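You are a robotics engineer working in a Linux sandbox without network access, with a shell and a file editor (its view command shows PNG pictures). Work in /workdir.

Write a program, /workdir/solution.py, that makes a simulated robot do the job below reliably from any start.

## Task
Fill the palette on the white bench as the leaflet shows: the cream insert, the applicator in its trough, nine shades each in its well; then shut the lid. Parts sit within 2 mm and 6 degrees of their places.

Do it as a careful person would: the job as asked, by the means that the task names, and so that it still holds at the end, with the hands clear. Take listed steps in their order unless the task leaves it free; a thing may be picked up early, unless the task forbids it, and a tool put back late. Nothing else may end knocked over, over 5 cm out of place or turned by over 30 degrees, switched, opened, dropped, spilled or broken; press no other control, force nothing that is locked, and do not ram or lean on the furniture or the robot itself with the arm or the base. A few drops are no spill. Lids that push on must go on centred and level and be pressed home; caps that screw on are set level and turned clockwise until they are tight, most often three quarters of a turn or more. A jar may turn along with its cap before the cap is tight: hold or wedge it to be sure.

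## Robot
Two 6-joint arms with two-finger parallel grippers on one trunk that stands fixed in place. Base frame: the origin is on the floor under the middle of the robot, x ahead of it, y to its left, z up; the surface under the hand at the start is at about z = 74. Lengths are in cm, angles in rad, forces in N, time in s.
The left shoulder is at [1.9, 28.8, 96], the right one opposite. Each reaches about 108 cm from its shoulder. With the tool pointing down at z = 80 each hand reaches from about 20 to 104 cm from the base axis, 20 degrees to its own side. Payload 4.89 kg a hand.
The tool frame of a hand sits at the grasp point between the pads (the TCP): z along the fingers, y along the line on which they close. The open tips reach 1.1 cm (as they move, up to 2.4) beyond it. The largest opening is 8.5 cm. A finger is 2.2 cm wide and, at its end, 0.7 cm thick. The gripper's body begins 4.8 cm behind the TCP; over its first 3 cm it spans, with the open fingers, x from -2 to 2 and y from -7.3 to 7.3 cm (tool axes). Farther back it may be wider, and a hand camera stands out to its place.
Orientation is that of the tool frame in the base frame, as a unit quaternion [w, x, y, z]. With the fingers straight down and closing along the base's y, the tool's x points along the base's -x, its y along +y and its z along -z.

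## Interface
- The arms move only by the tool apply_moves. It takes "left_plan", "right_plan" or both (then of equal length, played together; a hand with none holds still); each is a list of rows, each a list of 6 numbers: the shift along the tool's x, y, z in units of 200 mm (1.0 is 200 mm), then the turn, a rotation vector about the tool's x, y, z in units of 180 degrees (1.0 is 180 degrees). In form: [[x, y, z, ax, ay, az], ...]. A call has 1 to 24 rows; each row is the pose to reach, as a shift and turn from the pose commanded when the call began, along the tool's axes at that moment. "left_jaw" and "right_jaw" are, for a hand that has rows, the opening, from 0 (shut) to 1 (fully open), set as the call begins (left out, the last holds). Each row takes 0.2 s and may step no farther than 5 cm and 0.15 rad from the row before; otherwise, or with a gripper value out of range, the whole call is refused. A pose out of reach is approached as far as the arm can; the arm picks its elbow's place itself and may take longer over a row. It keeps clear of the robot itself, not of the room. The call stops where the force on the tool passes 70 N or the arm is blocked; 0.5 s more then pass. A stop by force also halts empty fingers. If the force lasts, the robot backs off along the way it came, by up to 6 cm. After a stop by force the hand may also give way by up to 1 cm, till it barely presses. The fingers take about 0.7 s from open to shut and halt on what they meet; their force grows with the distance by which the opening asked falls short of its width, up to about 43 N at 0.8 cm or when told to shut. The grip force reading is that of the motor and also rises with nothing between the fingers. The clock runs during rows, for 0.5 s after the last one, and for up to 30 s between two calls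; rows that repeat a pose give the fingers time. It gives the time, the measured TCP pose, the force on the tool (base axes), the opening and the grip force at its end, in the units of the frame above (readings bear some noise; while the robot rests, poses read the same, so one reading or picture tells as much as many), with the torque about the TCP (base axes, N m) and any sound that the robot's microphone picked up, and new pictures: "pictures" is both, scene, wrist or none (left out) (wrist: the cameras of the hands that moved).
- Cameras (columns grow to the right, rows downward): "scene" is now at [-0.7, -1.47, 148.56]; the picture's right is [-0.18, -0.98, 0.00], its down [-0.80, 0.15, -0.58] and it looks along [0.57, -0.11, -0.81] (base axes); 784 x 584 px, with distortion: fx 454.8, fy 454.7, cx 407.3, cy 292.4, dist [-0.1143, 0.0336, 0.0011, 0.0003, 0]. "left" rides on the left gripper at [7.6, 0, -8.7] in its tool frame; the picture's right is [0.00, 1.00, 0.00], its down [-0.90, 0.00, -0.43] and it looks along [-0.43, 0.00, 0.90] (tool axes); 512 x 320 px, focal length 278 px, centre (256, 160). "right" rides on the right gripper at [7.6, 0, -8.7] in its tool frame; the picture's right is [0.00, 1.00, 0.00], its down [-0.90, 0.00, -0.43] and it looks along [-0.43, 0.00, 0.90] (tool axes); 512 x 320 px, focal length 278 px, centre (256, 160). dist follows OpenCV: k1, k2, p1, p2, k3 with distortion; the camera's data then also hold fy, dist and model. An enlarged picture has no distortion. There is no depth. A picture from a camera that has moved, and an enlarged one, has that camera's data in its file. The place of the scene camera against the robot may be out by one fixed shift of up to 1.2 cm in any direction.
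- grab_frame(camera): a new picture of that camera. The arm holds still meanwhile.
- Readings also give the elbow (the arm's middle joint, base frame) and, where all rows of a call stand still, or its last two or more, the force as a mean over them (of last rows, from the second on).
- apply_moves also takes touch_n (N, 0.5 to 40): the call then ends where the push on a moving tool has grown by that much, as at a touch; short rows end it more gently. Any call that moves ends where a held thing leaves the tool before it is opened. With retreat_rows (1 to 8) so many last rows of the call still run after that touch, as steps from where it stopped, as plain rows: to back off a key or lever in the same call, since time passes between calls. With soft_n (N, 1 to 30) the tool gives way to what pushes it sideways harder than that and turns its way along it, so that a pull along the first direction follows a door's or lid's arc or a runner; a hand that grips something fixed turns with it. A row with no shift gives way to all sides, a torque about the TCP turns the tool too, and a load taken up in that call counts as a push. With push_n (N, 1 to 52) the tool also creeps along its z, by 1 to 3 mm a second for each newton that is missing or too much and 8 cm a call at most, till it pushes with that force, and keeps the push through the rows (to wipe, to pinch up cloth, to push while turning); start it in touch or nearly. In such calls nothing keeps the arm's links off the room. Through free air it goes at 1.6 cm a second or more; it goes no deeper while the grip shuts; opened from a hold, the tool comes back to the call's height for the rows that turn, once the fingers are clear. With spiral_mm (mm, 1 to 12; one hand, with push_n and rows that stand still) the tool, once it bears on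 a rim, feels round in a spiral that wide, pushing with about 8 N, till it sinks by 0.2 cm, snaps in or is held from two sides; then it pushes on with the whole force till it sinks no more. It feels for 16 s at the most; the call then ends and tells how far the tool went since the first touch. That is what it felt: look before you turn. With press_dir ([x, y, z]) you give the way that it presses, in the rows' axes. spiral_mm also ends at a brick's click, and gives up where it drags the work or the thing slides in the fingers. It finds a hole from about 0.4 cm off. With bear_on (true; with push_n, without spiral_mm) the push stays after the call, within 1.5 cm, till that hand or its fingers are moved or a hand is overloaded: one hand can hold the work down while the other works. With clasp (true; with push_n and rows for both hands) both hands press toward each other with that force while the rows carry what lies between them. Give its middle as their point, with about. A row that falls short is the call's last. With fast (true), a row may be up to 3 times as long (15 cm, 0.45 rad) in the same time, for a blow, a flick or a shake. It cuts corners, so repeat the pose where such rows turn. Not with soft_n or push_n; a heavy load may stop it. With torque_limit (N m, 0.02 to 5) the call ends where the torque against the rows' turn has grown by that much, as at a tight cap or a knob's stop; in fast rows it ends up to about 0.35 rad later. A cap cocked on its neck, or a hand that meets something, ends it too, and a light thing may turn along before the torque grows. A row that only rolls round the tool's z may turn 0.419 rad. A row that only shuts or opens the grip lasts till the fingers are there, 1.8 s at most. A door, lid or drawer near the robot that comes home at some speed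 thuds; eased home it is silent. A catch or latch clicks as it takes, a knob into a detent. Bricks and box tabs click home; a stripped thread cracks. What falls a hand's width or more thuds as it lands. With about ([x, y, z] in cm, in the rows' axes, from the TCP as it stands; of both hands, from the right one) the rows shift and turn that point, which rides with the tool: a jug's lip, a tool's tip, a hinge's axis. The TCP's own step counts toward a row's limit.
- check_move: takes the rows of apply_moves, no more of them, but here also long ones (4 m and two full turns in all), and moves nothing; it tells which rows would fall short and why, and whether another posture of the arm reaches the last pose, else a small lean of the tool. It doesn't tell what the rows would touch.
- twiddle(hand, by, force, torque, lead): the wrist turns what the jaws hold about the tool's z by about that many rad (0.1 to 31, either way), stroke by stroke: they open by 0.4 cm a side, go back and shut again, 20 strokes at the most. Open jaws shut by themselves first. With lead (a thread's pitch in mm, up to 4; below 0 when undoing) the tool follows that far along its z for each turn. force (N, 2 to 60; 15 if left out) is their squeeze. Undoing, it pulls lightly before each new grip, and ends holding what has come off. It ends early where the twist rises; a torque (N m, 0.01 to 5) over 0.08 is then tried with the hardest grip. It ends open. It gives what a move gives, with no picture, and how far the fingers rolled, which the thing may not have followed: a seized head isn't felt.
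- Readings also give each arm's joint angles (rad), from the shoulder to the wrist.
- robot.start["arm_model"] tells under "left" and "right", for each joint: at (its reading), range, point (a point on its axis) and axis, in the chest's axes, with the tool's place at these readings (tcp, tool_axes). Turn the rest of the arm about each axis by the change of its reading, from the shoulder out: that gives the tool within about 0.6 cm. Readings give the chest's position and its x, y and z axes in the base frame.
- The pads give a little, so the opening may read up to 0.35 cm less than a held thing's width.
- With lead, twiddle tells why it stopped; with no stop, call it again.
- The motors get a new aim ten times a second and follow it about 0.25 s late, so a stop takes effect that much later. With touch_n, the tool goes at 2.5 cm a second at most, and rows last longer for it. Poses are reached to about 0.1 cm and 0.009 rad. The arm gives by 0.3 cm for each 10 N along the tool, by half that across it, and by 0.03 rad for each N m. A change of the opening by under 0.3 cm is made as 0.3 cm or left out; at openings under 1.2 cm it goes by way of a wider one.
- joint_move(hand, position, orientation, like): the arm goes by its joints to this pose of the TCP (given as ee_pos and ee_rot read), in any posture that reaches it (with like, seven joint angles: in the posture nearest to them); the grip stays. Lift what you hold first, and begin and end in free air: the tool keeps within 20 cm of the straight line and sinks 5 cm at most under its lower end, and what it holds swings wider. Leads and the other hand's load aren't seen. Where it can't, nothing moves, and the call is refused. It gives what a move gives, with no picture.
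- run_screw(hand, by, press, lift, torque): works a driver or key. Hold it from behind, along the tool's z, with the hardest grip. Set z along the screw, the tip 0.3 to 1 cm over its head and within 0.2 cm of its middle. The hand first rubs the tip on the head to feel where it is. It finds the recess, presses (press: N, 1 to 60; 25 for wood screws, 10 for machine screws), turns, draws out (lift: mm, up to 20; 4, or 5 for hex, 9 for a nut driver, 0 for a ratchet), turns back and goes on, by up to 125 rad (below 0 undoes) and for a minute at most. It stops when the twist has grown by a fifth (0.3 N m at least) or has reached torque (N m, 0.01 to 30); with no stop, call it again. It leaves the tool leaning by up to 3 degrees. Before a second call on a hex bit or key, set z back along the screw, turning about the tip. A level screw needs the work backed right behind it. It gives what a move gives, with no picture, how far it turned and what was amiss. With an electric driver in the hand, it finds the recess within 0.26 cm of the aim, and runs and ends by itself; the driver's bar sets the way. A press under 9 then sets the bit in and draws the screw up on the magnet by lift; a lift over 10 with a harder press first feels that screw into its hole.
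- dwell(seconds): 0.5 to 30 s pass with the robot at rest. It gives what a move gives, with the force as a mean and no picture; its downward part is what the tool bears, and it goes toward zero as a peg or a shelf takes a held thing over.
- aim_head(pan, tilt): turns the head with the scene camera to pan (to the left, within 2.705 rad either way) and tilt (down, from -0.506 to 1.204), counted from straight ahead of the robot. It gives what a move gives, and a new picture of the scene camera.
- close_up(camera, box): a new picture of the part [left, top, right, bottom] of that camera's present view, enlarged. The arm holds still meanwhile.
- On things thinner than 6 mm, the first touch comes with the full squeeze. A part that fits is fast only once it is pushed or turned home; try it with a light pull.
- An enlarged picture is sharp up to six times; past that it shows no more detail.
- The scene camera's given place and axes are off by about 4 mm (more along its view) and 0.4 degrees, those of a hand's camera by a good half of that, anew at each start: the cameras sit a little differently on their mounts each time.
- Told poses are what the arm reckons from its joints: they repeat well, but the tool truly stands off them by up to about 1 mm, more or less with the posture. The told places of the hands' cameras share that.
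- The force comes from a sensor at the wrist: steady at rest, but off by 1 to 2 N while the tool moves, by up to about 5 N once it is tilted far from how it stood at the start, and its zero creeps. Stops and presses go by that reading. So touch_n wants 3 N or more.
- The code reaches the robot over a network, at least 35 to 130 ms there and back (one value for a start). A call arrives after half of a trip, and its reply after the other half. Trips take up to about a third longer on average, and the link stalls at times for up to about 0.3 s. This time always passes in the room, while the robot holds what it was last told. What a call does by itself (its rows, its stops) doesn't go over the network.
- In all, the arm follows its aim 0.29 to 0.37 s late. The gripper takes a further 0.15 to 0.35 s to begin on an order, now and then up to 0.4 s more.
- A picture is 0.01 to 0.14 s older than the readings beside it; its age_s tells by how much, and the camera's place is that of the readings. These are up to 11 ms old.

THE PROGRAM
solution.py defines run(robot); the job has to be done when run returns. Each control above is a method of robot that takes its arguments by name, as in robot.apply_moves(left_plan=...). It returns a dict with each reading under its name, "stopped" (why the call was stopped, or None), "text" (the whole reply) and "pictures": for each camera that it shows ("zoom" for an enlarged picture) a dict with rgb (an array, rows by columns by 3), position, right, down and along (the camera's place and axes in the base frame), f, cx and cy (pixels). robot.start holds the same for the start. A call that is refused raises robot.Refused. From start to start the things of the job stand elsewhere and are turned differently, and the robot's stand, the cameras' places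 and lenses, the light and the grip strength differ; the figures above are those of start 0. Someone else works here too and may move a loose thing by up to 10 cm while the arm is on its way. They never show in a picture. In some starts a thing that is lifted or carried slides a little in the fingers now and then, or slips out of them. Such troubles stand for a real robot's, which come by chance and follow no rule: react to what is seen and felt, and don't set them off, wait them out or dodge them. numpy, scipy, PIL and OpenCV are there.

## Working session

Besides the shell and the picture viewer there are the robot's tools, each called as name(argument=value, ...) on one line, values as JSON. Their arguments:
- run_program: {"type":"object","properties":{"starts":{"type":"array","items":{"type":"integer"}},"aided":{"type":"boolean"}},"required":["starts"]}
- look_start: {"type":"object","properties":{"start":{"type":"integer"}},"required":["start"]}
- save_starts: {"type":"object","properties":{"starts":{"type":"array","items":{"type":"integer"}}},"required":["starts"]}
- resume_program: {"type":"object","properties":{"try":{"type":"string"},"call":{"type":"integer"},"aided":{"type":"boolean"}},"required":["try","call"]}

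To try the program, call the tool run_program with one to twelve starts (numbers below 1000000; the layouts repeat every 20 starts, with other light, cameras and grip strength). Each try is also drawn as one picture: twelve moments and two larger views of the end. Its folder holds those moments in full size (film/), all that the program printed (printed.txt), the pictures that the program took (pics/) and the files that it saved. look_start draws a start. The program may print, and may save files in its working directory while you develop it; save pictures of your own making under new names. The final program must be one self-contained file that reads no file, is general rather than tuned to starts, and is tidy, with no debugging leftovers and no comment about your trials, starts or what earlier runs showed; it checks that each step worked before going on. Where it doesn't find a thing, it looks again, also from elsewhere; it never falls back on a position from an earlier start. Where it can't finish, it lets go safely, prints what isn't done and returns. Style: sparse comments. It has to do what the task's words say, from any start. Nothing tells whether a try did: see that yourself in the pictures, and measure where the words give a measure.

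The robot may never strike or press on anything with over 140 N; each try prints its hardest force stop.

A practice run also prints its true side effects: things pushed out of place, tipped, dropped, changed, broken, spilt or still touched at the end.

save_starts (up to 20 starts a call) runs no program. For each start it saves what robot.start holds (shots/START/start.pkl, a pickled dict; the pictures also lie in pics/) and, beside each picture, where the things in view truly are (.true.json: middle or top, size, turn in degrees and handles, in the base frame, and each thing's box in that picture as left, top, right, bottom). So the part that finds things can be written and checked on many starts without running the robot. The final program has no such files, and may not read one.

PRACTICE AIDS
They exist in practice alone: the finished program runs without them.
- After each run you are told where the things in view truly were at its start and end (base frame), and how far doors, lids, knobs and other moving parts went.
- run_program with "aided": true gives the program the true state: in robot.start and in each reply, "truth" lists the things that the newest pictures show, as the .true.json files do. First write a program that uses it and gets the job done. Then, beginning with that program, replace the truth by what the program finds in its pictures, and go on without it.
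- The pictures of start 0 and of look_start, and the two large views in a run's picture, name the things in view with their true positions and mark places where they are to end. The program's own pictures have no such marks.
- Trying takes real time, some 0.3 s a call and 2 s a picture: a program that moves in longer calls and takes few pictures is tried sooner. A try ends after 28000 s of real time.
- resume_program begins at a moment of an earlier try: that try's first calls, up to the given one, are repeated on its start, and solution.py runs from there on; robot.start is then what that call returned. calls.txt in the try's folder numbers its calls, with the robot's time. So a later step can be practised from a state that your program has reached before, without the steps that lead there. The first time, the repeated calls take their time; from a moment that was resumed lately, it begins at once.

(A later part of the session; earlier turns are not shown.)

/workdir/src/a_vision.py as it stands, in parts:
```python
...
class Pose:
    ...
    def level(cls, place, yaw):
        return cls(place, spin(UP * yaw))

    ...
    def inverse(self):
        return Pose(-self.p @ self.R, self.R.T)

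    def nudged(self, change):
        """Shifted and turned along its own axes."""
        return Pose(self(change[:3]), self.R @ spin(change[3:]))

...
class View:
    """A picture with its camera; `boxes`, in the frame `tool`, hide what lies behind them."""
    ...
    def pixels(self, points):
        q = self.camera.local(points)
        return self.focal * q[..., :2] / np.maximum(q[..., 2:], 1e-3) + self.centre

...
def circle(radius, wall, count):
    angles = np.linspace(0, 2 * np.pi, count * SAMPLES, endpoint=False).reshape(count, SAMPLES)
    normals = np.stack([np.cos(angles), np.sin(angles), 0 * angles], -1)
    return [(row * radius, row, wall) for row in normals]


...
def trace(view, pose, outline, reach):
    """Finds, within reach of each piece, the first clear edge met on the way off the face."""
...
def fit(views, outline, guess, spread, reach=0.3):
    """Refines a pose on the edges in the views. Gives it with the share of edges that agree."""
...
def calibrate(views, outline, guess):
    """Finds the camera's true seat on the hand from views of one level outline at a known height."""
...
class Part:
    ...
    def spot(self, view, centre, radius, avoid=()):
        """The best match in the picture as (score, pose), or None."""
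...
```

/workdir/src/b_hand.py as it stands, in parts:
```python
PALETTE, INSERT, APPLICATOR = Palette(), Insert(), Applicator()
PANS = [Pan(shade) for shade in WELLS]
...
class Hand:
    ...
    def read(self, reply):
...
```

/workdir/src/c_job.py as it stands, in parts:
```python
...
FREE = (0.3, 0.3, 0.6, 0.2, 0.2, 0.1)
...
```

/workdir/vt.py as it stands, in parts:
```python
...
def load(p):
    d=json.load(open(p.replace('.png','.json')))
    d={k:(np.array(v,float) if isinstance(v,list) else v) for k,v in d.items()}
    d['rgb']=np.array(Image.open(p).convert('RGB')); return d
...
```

```bash
cd /workdir && sed -n 396,540p src/c_job.py
```

```text
        """Looks at a part from two heights. Gives its pose, or None if it isn't near its place."""
        size = max(part.half)
        hand.go_to_height(hand.rim + 2.0 + tip_reach(hand.width), rest=1)
        near = hand.look(place.p, size + 1.2)
        far = self.look_down(hand, place.p, hand.aim.yaw, size + 1.2, past=4 - size * 0.6)
        best = fit([near, far], part.outline, place, (0.2, 0.2, 0.3, 0.1, 0.1, 0.05), 0.2)
        if best[1] < 0.75 and (match := part.spot(far, place.p, 1.5)):
            best = max(best, self.measure(part, [near, far], match[1].moved(0.15 * UP)), key=lambda found: found[1])
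        return best[0] if best[1] > 0.55 else None

    @staticmethod
    def is_seated(part, pose, place):
        if part is APPLICATOR:
            return apart(pose.p, place.p) < 0.16 and pose.p[2] < place.p[2] + 0.25
        level = 0.02 if part is INSERT else 0.06
        return apart(pose.p, place.p) < 0.17 and pose.p[2] < place.p[2] + 0.16 and pose.tilt < level

    def pinch_home(self, hand, pose, place):
        """Shuts the fingers over a well, which shoves a pan that rests on its ribs until it drops in."""
        off = place.local(pose.p)[:2] - 1.3 * (place.R.T @ pose.R[:, 2])[:2]
        along_y = abs(off[1]) > abs(off[0])
        yaw = yaws_like(place.yaw + (0 if along_y else QUARTER), np.pi)[0]
        stand = Pose.level(place.p, yaw)
        x, y, _ = stand.local(pose.p)
        opening = 2 * (PAN_HALF + abs(y) + 0.45)
        self.fly(hand, tips_at(stand([x, 0, 1.2]), yaw, opening), width=opening)
        hand.feel_down_to(hand.rim + 0.03 + tip_reach(2.6))
        hand.set_jaw(2.2)
        hand.set_jaw(3.2)

    def roll_home(self, hand, pose, place):
        """Rolls the applicator in its trough with one fingertip; the other hangs outside the palette."""
        yaw, opening = yaws_like(place.yaw, np.pi)[0], 3.4
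        x, y, _ = place.local(pose.p)
        finger = np.clip(y, -0.3, 0.3)
        above = tips_at(place([x, finger - opening / 2 - 0.35, 1.2]), yaw, opening)
        self.fly(hand, above, width=opening)
        if hand.feel_down_to(above.p[2] - 1.1, 0.06):
            hand.go(hand.aim.moved(place.R @ [-x, np.clip(-2 * y, -0.35 - finger, 0.35 - finger), 0]), step=0.1, rest=1)

    def seat(self, hand, part, place):
        """Checks a part that was let go and nudges it home if need be."""
        for nudges in range(6):
            pose = self.check(hand, part, place)
            if pose is None:
                return False
            self.seen[part.name] = pose
            if self.is_seated(part, pose, place):
                return True
            if part in PANS and apart(pose.p, place.p) < 1.2 and nudges < 5:
                self.pinch_home(hand, pose, place)
            elif part is APPLICATOR and pose.p[2] < hand.rim - 0.2 and nudges < 5:
                self.roll_home(hand, pose, place)
            else:
                return False

    def fill(self, part):
        for _ in range(6):
            hand, held = self.pick(part)
            place = self.put_in(hand, part, held)
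            self.seen[part.name] = Pose.level([*hand.pose.p[:2], hand.rim], hand.pose.yaw)
            if place is None:
                hand.set_jaw(part.opening)
            elif self.seat(hand, part, place):
                self.left_to_do.remove(part)
                return
        raise Stuck(f"the {part.name} won't sit in its place")

    # ------------------------------------------------------------ the lid

    def swing_lid(self, hand):
        """Forks the fingers over the lid's edge, lifts it past upright and lets it down."""
        opening, yaw = 5.0, yaws_like(self.palette.yaw, np.pi)[0]

        def fork(degrees, side):
            angle = np.radians(degrees)
            depth = 1.6 if degrees > 45 else min(1.6, opening * np.tan(angle) - 0.3)
            return tips_at(self.palette(lid_edge(angle) - [0, side * (opening / 2 - 0.2), depth]), yaw, opening)

        self.fly(hand, fork(140, 0.6), width=opening)
        hand.go(*[fork(degrees, 1) for degrees in range(140, 79, -10)], step=1)
        hand.go(*[fork(degrees, -1) for degrees in (60, 50, 40, 30, 20, 15, 10, 6)], step=0.7)
        hand.go(hand.aim.moved(-1.5 * self.palette.R[:, 1]), step=0.3)

    def press_lid(self, hand):
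        """Presses the lid's front until it is home. Tells whether it is."""
        if self.touch_front(hand, 2.0) is None and not hand.feel_down_to(hand.aim.p[2] - 2.0):
            return False
        if hand.tips < hand.rim + LID_SHUT_HEIGHT / 2:
            return False
        for _ in range(14):
            if hand.lift > 42 or (hand.lift > 10 and hand.clicked and hand.tips < hand.rim + LID_SHUT_HEIGHT + 0.1):
                break
            hand.go(hand.aim.moved(-0.25 * UP), step=0.1, rest=1)
        hand.go(hand.aim.moved(1.5 * UP))
        return hand.feel_down_to(hand.aim.p[2] - 2.0) and abs(hand.tips - hand.rim - LID_SHUT_HEIGHT) < 0.15

    def shut_lid(self):
        for _ in range(3):
            hand = self.hand_for(self.palette(lid_edge(LID_OPEN)))
            self.measure_palette(hand)
            hand.clicked = False
            self.swing_lid(hand)
            if self.press_lid(hand):
                return
        raise Stuck("the lid won't shut")

    # ------------------------------------------------------------ the whole

    def do(self):
        self.survey([PALETTE, *self.left_to_do])
        if "palette" not in self.seen:
            self.search(PALETTE)
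        self.home = self.palette.p
        for part in list(self.left_to_do):
            self.fill(part)
        self.shut_lid()

    def let_go(self):
        for hand in self.hands:
            if hand.grip > 5 and hand.width > 0.4:
                hand.feel_down_to(BENCH + tip_reach(hand.width), 0.2)
                hand.set_jaw(hand.width + 1)
            self.park(hand)


def run(robot):
    job = Job(robot)
    try:
        job.do()
    except (Stuck, robot.Refused) as reason:
        undone = [part.name for part in job.left_to_do] + ["lid"]
        print(f"Stopped: {reason}. Not done: {', '.join(undone)}.")
    job.let_go()
```

```bash
cd /workdir && grep -v "< fit\|spot" runs/012_start0/trace.txt | awk -F'[][]' '$2>=85 && $2<=185' | cut -c1-170; cat vt.py mont.py; ls runs/012_start0
```

```text
[85]   < in_hand  left V26 applicator <0.11 0.01 -1.47 y0.4 t0.183> -> <-0.59 -0.02 -1.45 y0.1 t0.214>
[86]   < find_place  left V26 applicator <-0.59 -0.02 -1.45 y0.1 t0.214> -> <43.34 -4.92 74.68 y-126.2 t0.000>
[89]   < feel_down_to left 78.14 0.15 -> False
[89]   settle 0 [ 0.     0.014 -0.    -0.006 -0.004  0.   ]
[90]   < in_hand  left V28 applicator <-0.59 -0.02 -1.45 y0.1 t0.214> -> <-0.56 -0.01 -1.44 y0.3 t0.209>
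[91]   jaw 1.35 -> 1.39 0.10 lift 0.10 <43.68 -4.44 78.15 y53.7 t0.007>
[91]  < put_in  left applicator <0.02 -0.00 -1.88 y-0.0 t0.041> -> <43.34 -4.92 74.68 y-126.2 t0.000>
[95]  < check  left applicator <43.34 -4.92 74.68 y-126.2 t0.000> -> <43.37 -4.84 74.68 y-125.6 t0.200>
[95]  < is_seated applicator <43.37 -4.84 74.68 y-125.6 t0.200> <43.34 -4.92 74.68 y-126.2 t0.000> -> True
[95] < fill -> None
[95] > fill  ivory
[102]   < feel_down_to left 77.66 -> False
[103]   jaw 2.20 -> 2.57 16.60 lift 0.00 <42.00 27.24 77.63 y4.7 t0.006>
[103]  < grip  left ivory <42.03 27.26 75.82 y4.7 t0.036> 0.09 -> <0.03 0.00 -1.81 y-0.0 t0.032>
[104]   < route  left <55.17 -9.35 79.48 y-36.2 t0.000> arr -> (<55.17 -9.35 79.48 y-36.2 t0.000>)
[105]   !! stopped in row 14 (left hand): the held thing left the tool; the commanded pose is now the measured one
[105]  < put_in  left ivory <0.03 0.00 -1.81 y-0.0 t0.032> -> None
[106]  jaw 3.40 -> 3.40 0.10 lift 0.10 <55.16 -9.32 79.45 y-36.0 t0.003>
[110]  > search  ivory right
[112]  < search -> None
[120]   < feel_down_to left 77.46 -> True
[121]   jaw 2.20 -> 2.61 16.90 lift 3.10 <54.10 -6.16 77.57 y58.8 t0.002>
[121]  < grip  left ivory <54.10 -6.19 75.62 y58.7 t0.134> 1.00 -> <-0.03 -0.00 -1.95 y-0.0 t0.132>
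[122]   < route  left <55.20 -9.38 79.56 y-36.2 t0.000> arr -> (<55.20 -9.38 79.56 y-36.2 t0.000>)
[124]   < in_hand  left V37 ivory <-0.03 -0.00 -1.95 y-0.0 t0.132> -> <-0.09 -0.03 -1.96 y1.0 t0.137>
[125]   < find_place  left V37 ivory <-0.09 -0.03 -1.96 y1.0 t0.137> -> <53.55 -8.29 75.06 y-126.1 t0.000>
[128]   < feel_down_to left 77.77 0.15 -> False
[135]   settle 7 [-0.022  0.037  0.001  0.     0.    -0.005]
[136]   < in_hand  left V39 ivory <-0.09 -0.03 -1.96 y1.0 t0.137> -> <-0.06 0.01 -1.96 y0.6 t0.140>
[137]   jaw 3.25 -> 3.27 0.00 lift -0.40 <53.63 -8.36 77.78 y-37.4 t0.000>
[137]  < put_in  left ivory <-0.03 -0.00 -1.95 y-0.0 t0.132> -> <53.55 -8.29 75.06 y-126.1 t0.000>
[141]  < check  left ivory <53.55 -8.29 75.06 y-126.1 t0.000> -> <53.49 -8.24 75.04 y-126.0 t0.068>
[141]  < is_seated ivory <53.49 -8.24 75.04 y-126.0 t0.068> <53.55 -8.29 75.06 y-126.1 t0.000> -> False
[141]  > pinch_home  left <53.49 -8.24 75.04 y-126.0 t0.068> <53.55 -8.29 75.06 y-126.1 t0.000>
[143]   < feel_down_to left 77.60 -> False
[144]   jaw 2.20 -> 2.21 0.10 lift 0.40 <53.54 -8.28 77.57 y-35.9 t0.006>
[145]   jaw 3.20 -> 3.20 0.00 lift 0.20 <53.54 -8.28 77.57 y-35.9 t0.006>
[145]  < pinch_home -> None
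[149]  < check  left ivory <53.55 -8.29 75.06 y-126.1 t0.000> -> <53.47 -8.22 75.10 y-125.9 t0.025>
[149]  < is_seated ivory <53.47 -8.22 75.10 y-125.9 t0.025> <53.55 -8.29 75.06 y-126.1 t0.000> -> True
[149] < fill -> None
[149] > fill  peach
[157]   < feel_down_to right 77.48 -> False
[158]   jaw 2.20 -> 2.57 16.40 lift 0.20 <50.51 -35.18 77.48 y-0.1 t0.002>
[158]  < grip  right peach <50.45 -35.17 75.64 y3.1 t0.006> -0.00 -> <-0.06 0.00 -1.84 y0.0 t0.007>
[159]   < route  right <53.24 -12.16 79.46 y-36.2 t0.000> arr -> (<49.28 -16.70 79.46 y-0.1 t0.000> <53.24 -12.16 79.46 y-36.2 t0.000>)
[162]   < in_hand  right V46 peach <-0.06 0.00 -1.84 y0.0 t0.007> -> <-0.09 0.07 -1.83 y0.0 t0.010>
[163]   < find_place  right V46 peach <-0.09 0.07 -1.83 y0.0 t0.010> -> <51.60 -10.91 75.04 y-126.2 t0.000>
[166]   < feel_down_to right 77.66 0.15 -> False
[166]   settle 0 [-0.008  0.011 -0.018 -0.002 -0.001 -0.003]
[167]   < in_hand  right V48 peach <-0.09 0.07 -1.83 y0.0 t0.010> -> <-0.08 0.06 -1.83 y0.0 t0.012>
[168]   jaw 3.25 -> 3.27 0.00 lift 0.60 <51.63 -11.03 77.68 y-36.0 t0.002>
[168]  < put_in  right peach <-0.06 0.00 -1.84 y0.0 t0.007> -> <51.60 -10.91 75.04 y-126.2 t0.000>
[172]  < check  right peach <51.60 -10.91 75.04 y-126.2 t0.000> -> <51.64 -11.02 74.96 y-127.5 t0.059>
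[172]  < is_seated peach <51.64 -11.02 74.96 y-127.5 t0.059> <51.60 -10.91 75.04 y-126.2 t0.000> -> True
[172] < fill -> None
[172] > fill  lemon
[179]   < feel_down_to right 77.46 -> False
[180]   jaw 2.20 -> 2.61 16.50 lift 3.10 <44.44 -28.41 77.54 y1.1 t0.008>
[180]  < grip  right lemon <44.44 -28.41 75.62 y0.8 t0.017> 0.01 -> <0.01 -0.00 -1.92 y-0.0 t0.021>
[181]   < route  right <51.17 -14.86 79.46 y-36.2 t0.000> arr -> (<51.17 -14.86 79.46 y-36.2 t0.000>)
[183]   < in_hand  right V53 lemon <0.01 -0.00 -1.92 y-0.0 t0.021> -> <0.04 0.06 -1.92 y0.6 t0.023>
[184]   < find_place  right V53 lemon <0.04 0.06 -1.92 y0.6 t0.023> -> <49.61 -13.68 75.04 y-126.1 t0.000>
import numpy as np, cv2, json
from PIL import Image
def load(p):
    d=json.load(open(p.replace('.png','.json')))
    d={k:(np.array(v,float) if isinstance(v,list) else v) for k,v in d.items()}
    d['rgb']=np.array(Image.open(p).convert('RGB')); return d
def proj(c,P,half=0.0):
    Q=np.asarray(P,float)-c['position']
    x=Q@c['right']/(Q@c['along']); y=Q@c['down']/(Q@c['along'])
    if 'dist' in c:
        k1,k2,p1,p2,k3=c['dist']; r2=x*x+y*y; g=1+r2*(k1+r2*(k2+r2*k3))
        x,y=x*g+2*p1*x*y+p2*(r2+2*x*x), y*g+p1*(r2+2*y*y)+2*p2*x*y
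    return np.stack([c['f']*x+c['cx']-half,c.get('fy',c['f'])*y+c['cy']-half],-1)
def rect(c,cen,yaw,z,hw,hh,ppc,half=0.5):
    u=np.array([np.cos(yaw),np.sin(yaw),0]); v=np.array([-np.sin(yaw),np.cos(yaw),0])
    a=(np.arange(int(2*hw*ppc))+.5)/ppc-hw; b=hh-(np.arange(int(2*hh*ppc))+.5)/ppc
    P=np.array([cen[0],cen[1],z])+a[None,:,None]*u+b[:,None,None]*v
    m=proj(c,P,half).astype(np.float32)
    return cv2.remap(c['rgb'],m[...,0],m[...,1],cv2.INTER_LINEAR),a,b
def peaks(x,prof,thr):
    g=np.linalg.norm(np.gradient(prof,axis=0),axis=1); out=[]
    for i in range(1,len(g)-1):
        if g[i]>thr and g[i]>=g[i-1] and g[i]>g[i+1]:
            d=0.5*(g[i-1]-g[i+1])/(g[i-1]-2*g[i]+g[i+1]); out.append((round(x[i]+d*(x[1]-x[0]),3),int(g[i])))
    return out
import sys
from PIL import Image, ImageDraw
import os
def mont(files,out,cols=2,scale=1.0):
    ims=[Image.open(f).convert('RGB') for f in files]
    ims=[i.resize((int(i.width*scale),int(i.height*scale)),Image.LANCZOS) for i in ims]
    w=max(i.width for i in ims); h=max(i.height for i in ims)
    W=Image.new('RGB',(w*cols,h*((len(ims)+cols-1)//cols)))
    for k,i in enumerate(ims):
        ImageDraw.Draw(i).text((2,2),os.path.basename(files[k]),fill=(0,255,0))
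        W.paste(i,((k%cols)*w,(k//cols)*h))
    W.save(out)
if __name__=='__main__':
    mont(sys.argv[4:],sys.argv[1],int(sys.argv[2]),float(sys.argv[3]))
calls.txt
film
film.png
pics
printed.txt
solution.py
trace.txt
views.pkl
```

```bash
cd /workdir && cat > vw.py <<'EOF'
import sys, pickle, cv2, numpy as np
from PIL import Image, ImageDraw
def show(run, ids, out='/tmp/v.png', cols=3, scale=1.0):
    L = pickle.load(open(f'{run}/views.pkl','rb'))
    ims=[]
    for i in ids:
        im=Image.fromarray(cv2.imdecode(L[i]['pic']['rgb'],1))
        k=512*scale/im.width
        im=im.resize((int(im.width*k),int(im.height*k)),Image.LANCZOS)
        ImageDraw.Draw(im).text((3,3),f'V{i}',fill=(0,255,0)); ims.append(im)
    w=max(i.width for i in ims); h=max(i.height for i in ims)
    W=Image.new('RGB',(w*cols,h*((len(ims)+cols-1)//cols)))
    for k,i in enumerate(ims): W.paste(i,((k%cols)*w,(k//cols)*h))
    W.save(out)
if __name__=='__main__':
    import glob
    run=glob.glob('runs/'+sys.argv[1]+'*')[0] if '_' not in sys.argv[1] else 'runs/'+sys.argv[1]
    show(run,[int(a) for a in sys.argv[4:]],cols=int(sys.argv[2]),scale=float(sys.argv[3]))
EOF
python3 vw.py 012 3 0.9 53 55 56 58 63 65 66 68 75 23 25 26
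```

```text
(no output)
```

View /tmp/v.png

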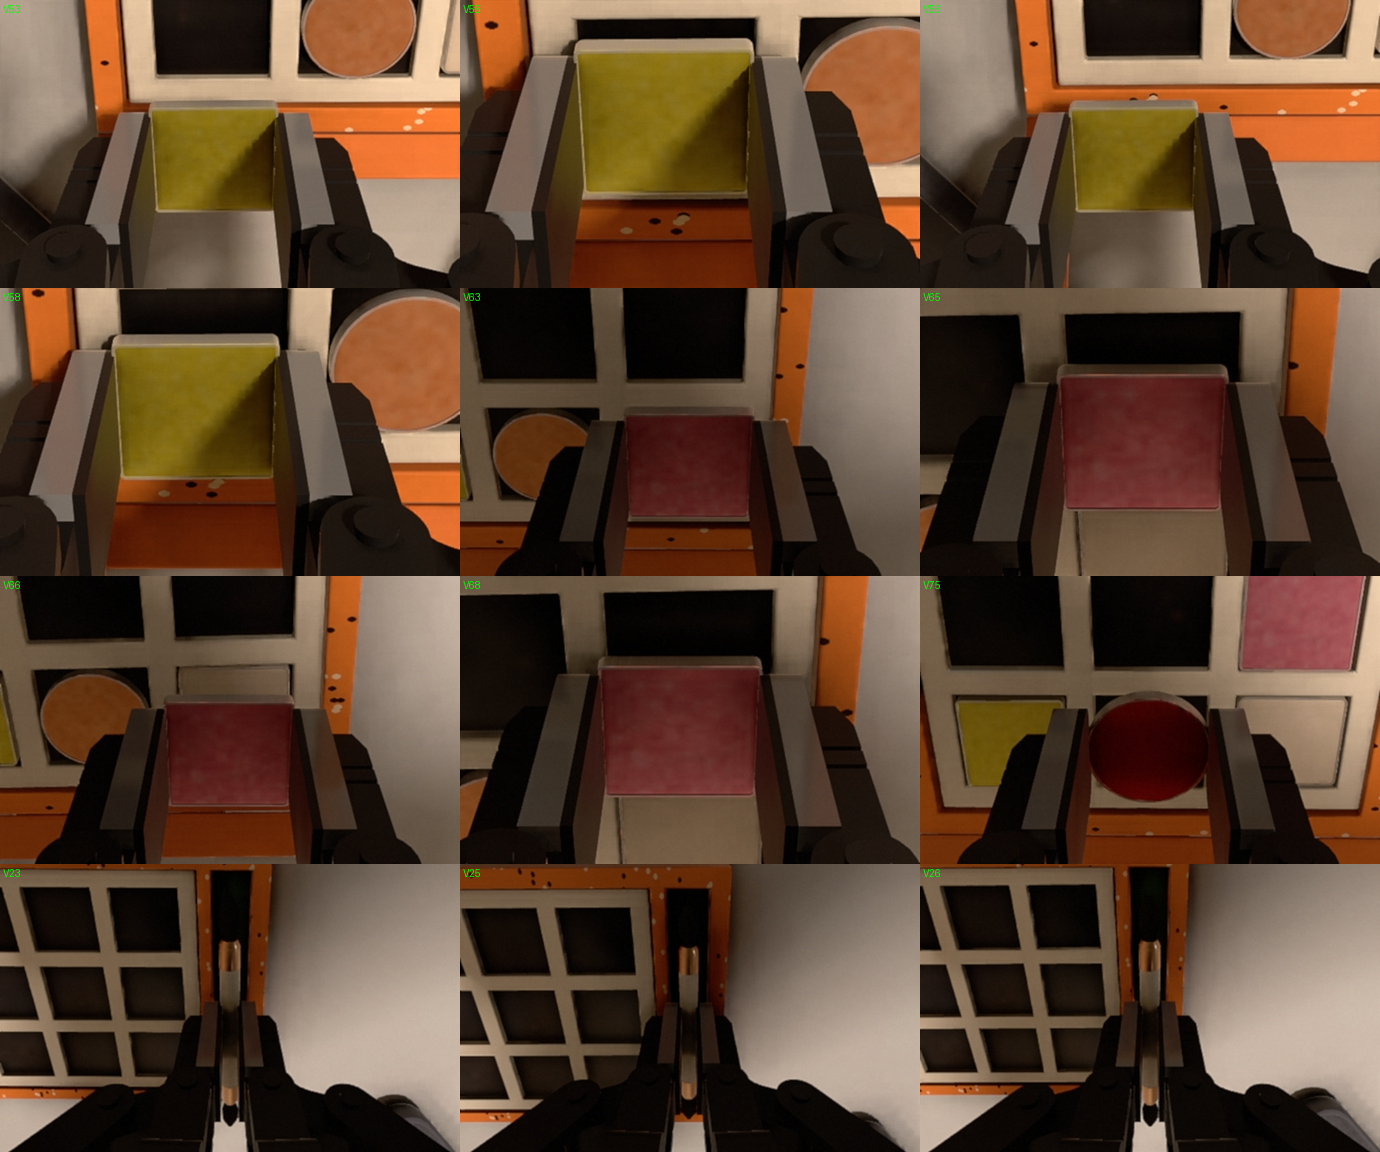

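```bash
cd /workdir && cat > ov.py <<'EOF'
import pickle, cv2, numpy as np, glob, sys
src=''.join(open('/workdir/src/'+f).read() for f in ('a_vision.py','b_hand.py','c_job.py'))
exec(src, globals())
np.set_printoptions(suppress=True, linewidth=200, precision=3)
def P(x,y,z,yaw): return Pose.level([x,y,z],np.radians(yaw))
def fmt(v): return '<%.2f %.2f %.2f y%.1f t%.3f>' % (*v.p, np.degrees(v.yaw), v.tilt)
_c={}
def getview(run,i):
    if run not in _c: _c[run]=pickle.load(open(glob.glob('/workdir/runs/'+run+'*')[0]+'/views.pkl','rb'))
    d=_c[run][i]; pic=dict(d['pic'],rgb=cv2.imdecode(d['pic']['rgb'],1))
    v=View(pic,d['white'],d['mount'],Pose(*d['tool']) if d['tool'] else None,d['boxes']); v.rgb=pic['rgb']; return v
def draw(view,poses,outline,traces=(),k=2,gain=1.0):
    im=cv2.resize(np.clip(view.rgb*gain,0,255).astype(np.uint8),None,fx=k,fy=k,interpolation=cv2.INTER_CUBIC)
    for pose,col in zip(poses,[(0,255,0),(0,255,255),(255,0,255)]):
        for p in view.pixels(pose(outline.points[:,::4].reshape(-1,3))):
            cv2.circle(im,tuple(int(round(x)) for x in (p+.5)*k-.5),1,col,-1)
    for t in traces:
        for p in t.pixels: cv2.drawMarker(im,tuple(int(round(x)) for x in (p+.5)*k-.5),(255,255,255),cv2.MARKER_TILTED_CROSS,7)
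    return im
def save(ims,cols=2,out='/tmp/v.png'):
    h=max(i.shape[0] for i in ims); w=max(i.shape[1] for i in ims)
    W=np.zeros((h*((len(ims)+cols-1)//cols),w*cols,3),np.uint8)
    for k,i in enumerate(ims): W[k//cols*h:k//cols*h+i.shape[0],k%cols*w:k%cols*w+i.shape[1]]=i
    cv2.imwrite(out,W[...,::-1])
BY={p.name:p for p in PANS+[INSERT,APPLICATOR,PALETTE]}
EOF
cat > t7.py <<'EOF'
from ov import *
ims=[]
for i,name,p in ((55,'lemon',P(49.63,-13.68,75.77,-36.2)),(63,'pink',P(52.54,-7.35,77.51,-36.1)),(65,'pink',None),(75,'coral',P(50.38,-10.14,77.64,-36.1))):
    v=getview('012',i); o=BY[name].outline
    if p is None: p=v.tool@Pose.level([0,0,-1.88],0)
    t=trace(v,p,o,0.3)
    f,s=fit([v],o,p,(0.4,0.1,0.4,0.01,0.2,0.02))
    print(fmt(v.tool.inverse()@p),fmt(v.tool.inverse()@f),s)
    ims.append(draw(v,[p,f],o,[t],gain=1.4)[40:600,200:860])
save(ims)
EOF
python3 t7.py
```

```text
<0.04 0.06 -1.92 y0.6 t0.003> <-0.50 0.16 -1.17 y0.6 t0.094> 0.9333333333333333
<-0.00 0.00 -1.88 y0.0 t0.004> <-0.65 0.15 -1.12 y0.7 t0.111> 0.6875
<0.00 0.00 -1.88 y0.0 t0.000> <0.24 -0.07 -2.27 y0.4 t0.044> 0.8125
<0.00 -0.00 -1.87 y0.0 t0.007> <0.05 -0.03 -2.16 y-0.0 t0.057> 0.9375
```

View /tmp/v.png

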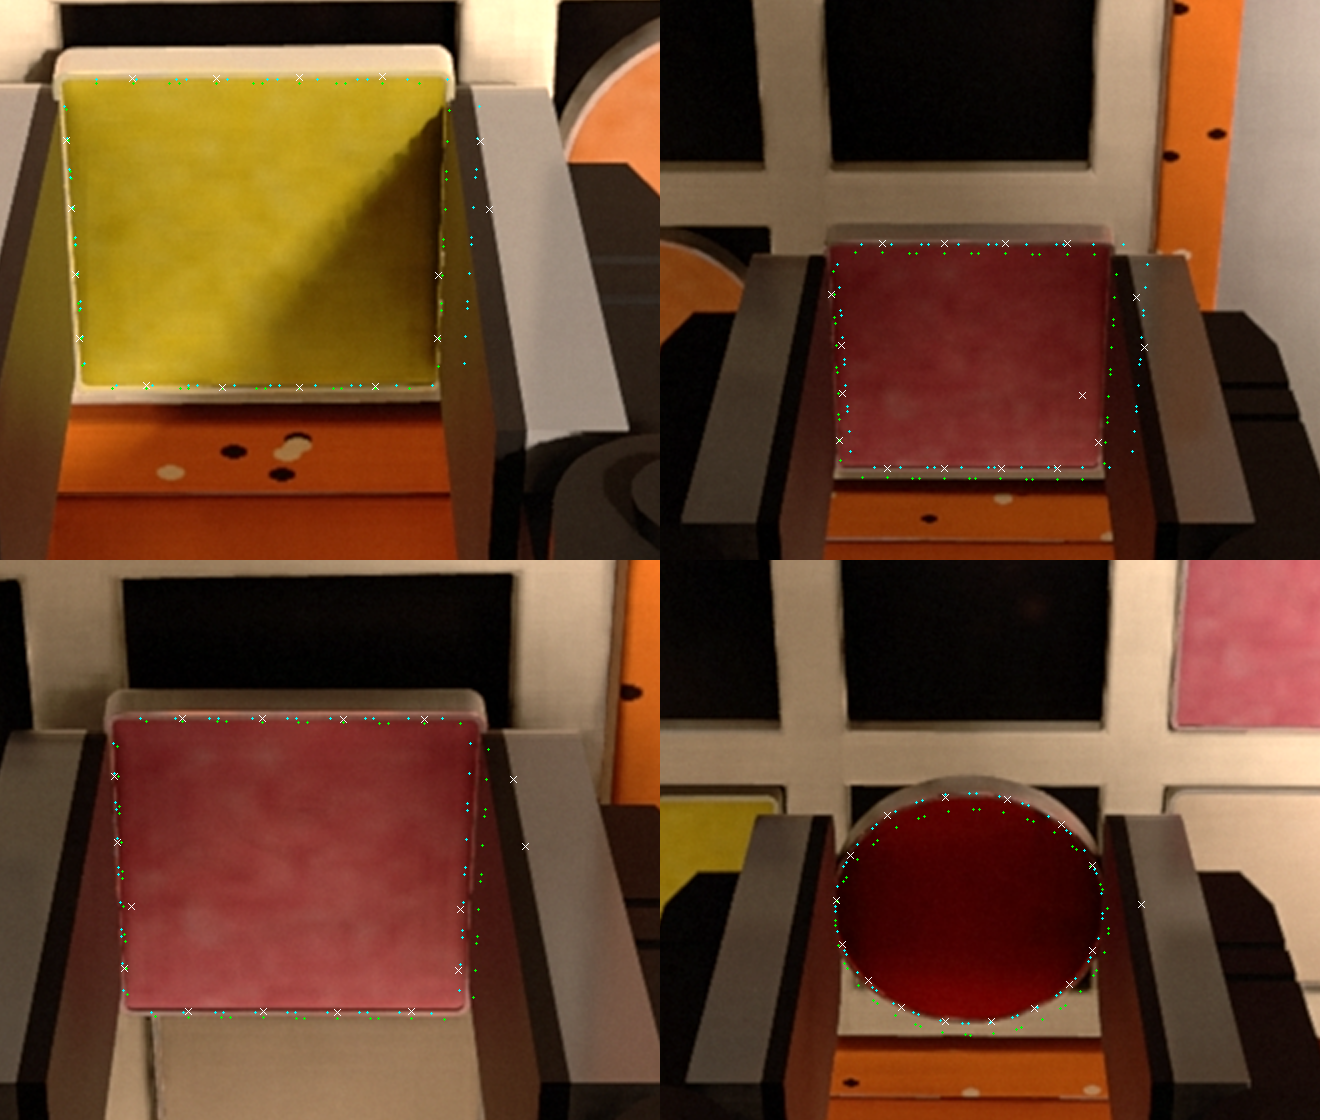

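```bash
cd /workdir && sed -n 274,300p runs/012_start0/calls.txt | cut -c1-220; python3 vw.py 012 3 0.8 78 80 82 84 86 88; python3 - <<'EOF'
import json,glob,collections
z=collections.Counter()
for s in range(20):
    for f in glob.glob(f'/workdir/shots/{s}/**/*.true.json',recursive=True):
        d=json.load(open(f))
        for o in (d if isinstance(d,list) else d.get('things',d)):
            if s==0 and 'scene' in f and ('coral' in o['name'] or 'insert' in o['name'] or 'applic' in o['name']): print(o)
EOF
```

```text
274 387.6 s apply_moves
275 389.0 s apply_moves
276 393.3 s apply_moves
277 396.3 s apply_moves
278 396.4 s close_up
279 398.1 s apply_moves
280 398.2 s close_up
281 399.2 s apply_moves
282 400.1 s apply_moves
283 403.2 s apply_moves
284 404.9 s apply_moves
285 405.0 s close_up
286 406.8 s apply_moves
287 406.9 s close_up
288 407.9 s apply_moves
289 408.9 s apply_moves
290 412.1 s apply_moves
291 413.9 s apply_moves
292 415.6 s apply_moves
293 419.0 s apply_moves
294 419.1 s close_up
295 422.4 s apply_moves
296 422.5 s close_up
297 423.5 s apply_moves
298 424.5 s apply_moves
299 426.7 s apply_moves
300 428.5 s apply_moves
{'name': 'nine well insert', 'centre': [59.9, -35.1, 75.4], 'size': [10.9, 10.9, 0.3], 'yaw': -90.0, 'tilt': 0, 'foot_top_z': [75.3, 75.6], 'box': [479, 220, 542, 264]}
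{'name': 'round coral red matte pan', 'centre': [42.7, 20.6, 75.5], 'size': [2.6, 2.6, 0.4], 'yaw': -85.0, 'tilt': 0, 'foot_top_z': [75.3, 75.6], 'box': [237, 345, 251, 359]}
{'name': 'sponge applicator', 'centre': [58.3, 21.8, 75.6], 'size': [0.7, 0.7, 10.1], 'yaw': -175.0, 'tilt': 90, 'foot_top_z': [75.2, 76.1], 'box': [214, 278, 264, 291]}
```

View /tmp/v.png

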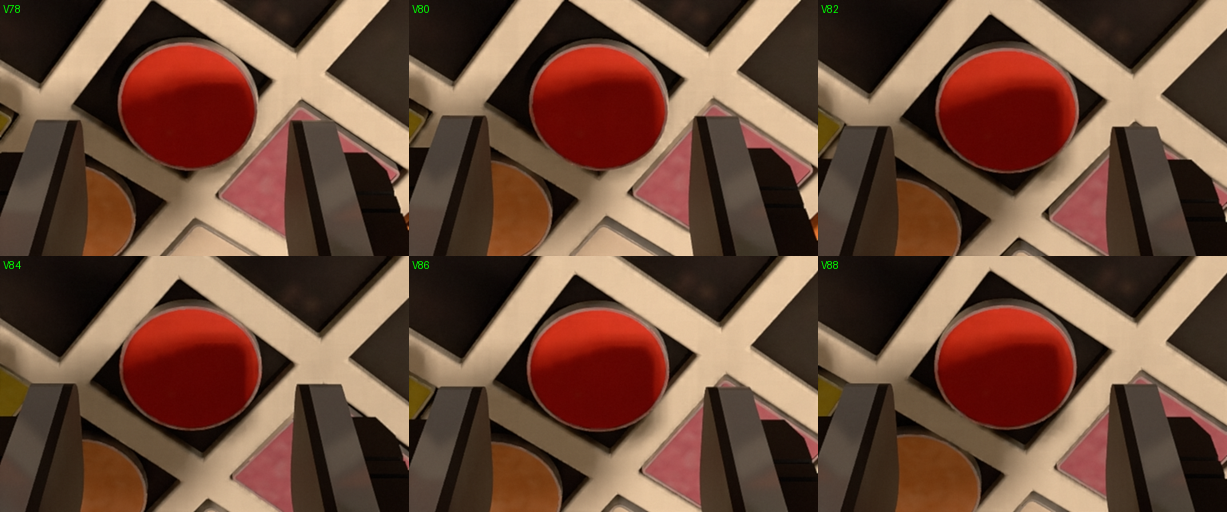

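```bash
cd /workdir && grep "calibrate" runs/012_start0/trace.txt | sed 's/.*-> //' ; cat > t8.py <<'EOF'
from ov import *
for ids,rim,g in (((6,7,8,9),75.171,P(47.66,-8.52,75.171,-126.6)),((17,18,19,20),75.184,P(47.99,-8.38,75.184,-126.4))):
    vs=[getview('012',i) for i in ids]
    for sub in (vs,vs[1:]):
        ms=[PALETTE.spot(v,g.p,2) for v in sub]
        mount,pose,share=calibrate([(v,m[1]) for v,m in zip(sub,ms)],PALETTE.outline,g)
        print(len(sub),mount,fmt(pose),share)
        for v in vs:
            v2=copy.copy(v); v2.camera=v.told.nudged(mount)
            print('    ',fmt(fit([v2],PALETTE.outline,pose,(0.3,0.3,0.3,0.001,0.001,0.03))[0]))
        for a,b,name,p in ([(61,62,'pink',P(49.17,14.21,75.65,5.2)),(73,74,'coral',P(42.63,20.52,75.65,0))] if ids[0]==17 else [(44,45,'peach',P(50.45,-35.17,75.64,0)),(51,52,'lemon',P(44.44,-28.41,75.62,0.8))]):
            w=[getview('012',i) for i in (a,b)]
            for v in w: v.camera=v.told.nudged(mount)
            print('   ',name,fmt(fit(w,BY[name].outline,p,FREE)[0]))
EOF
python3 t8.py
```

```text
([ 0.265  0.07  -0.296 -0.011  0.004 -0.009] <48.04 -8.35 75.17 y-126.1 t0.000> 0.98)
([-0.038 -0.121  0.126 -0.001  0.001 -0.006] <47.94 -8.36 75.18 y-126.0 t0.000> 1.00)
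4 [ 0.266  0.07  -0.296 -0.011  0.004 -0.008] <48.04 -8.35 75.17 y-126.1 t0.000> 0.9827586206896551
     <48.02 -8.37 75.11 y-126.1 t0.000>
     <48.03 -8.34 75.10 y-126.0 t0.000>
     <48.02 -8.33 75.12 y-126.0 t0.001>
     <48.05 -8.34 75.11 y-126.1 t0.000>
    peach <50.45 -35.17 75.65 y2.9 t0.005>
    lemon <44.44 -28.41 75.62 y0.8 t0.017>
3 [ 0.37   0.069 -0.298 -0.012 -0.002 -0.   ] <48.04 -8.34 75.17 y-126.6 t0.000> 0.9715639810426541
     <48.01 -8.39 75.12 y-126.6 t0.000>
     <48.03 -8.34 75.10 y-126.6 t0.000>
     <48.04 -8.34 75.13 y-126.6 t0.001>
     <48.04 -8.34 75.12 y-126.7 t0.000>
    peach <50.44 -35.16 75.65 y2.9 t0.016>
    lemon <44.44 -28.39 75.62 y0.1 t0.015>
4 [-0.038 -0.122  0.126 -0.001  0.001 -0.005] <47.94 -8.36 75.18 y-126.0 t0.000> 1.0
     <47.95 -8.38 75.14 y-126.1 t0.000>
     <47.92 -8.35 75.17 y-126.0 t0.000>
     <47.93 -8.35 75.13 y-126.0 t0.000>
     <47.93 -8.36 75.13 y-126.0 t0.000>
    pink <49.13 14.23 75.83 y5.3 t0.007>
    coral <42.60 20.54 75.79 y-0.1 t0.002>
3 [-0.006 -0.135  0.119 -0.002 -0.001 -0.001] <47.93 -8.36 75.18 y-126.3 t0.000> 1.0
     <47.94 -8.39 75.15 y-126.4 t0.000>
     <47.92 -8.35 75.17 y-126.3 t0.000>
     <47.93 -8.35 75.14 y-126.3 t0.000>
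     <47.93 -8.36 75.14 y-126.3 t0.000>
    pink <49.13 14.24 75.82 y4.9 t0.004>
    coral <42.60 20.54 75.79 y0.0 t0.002>
```

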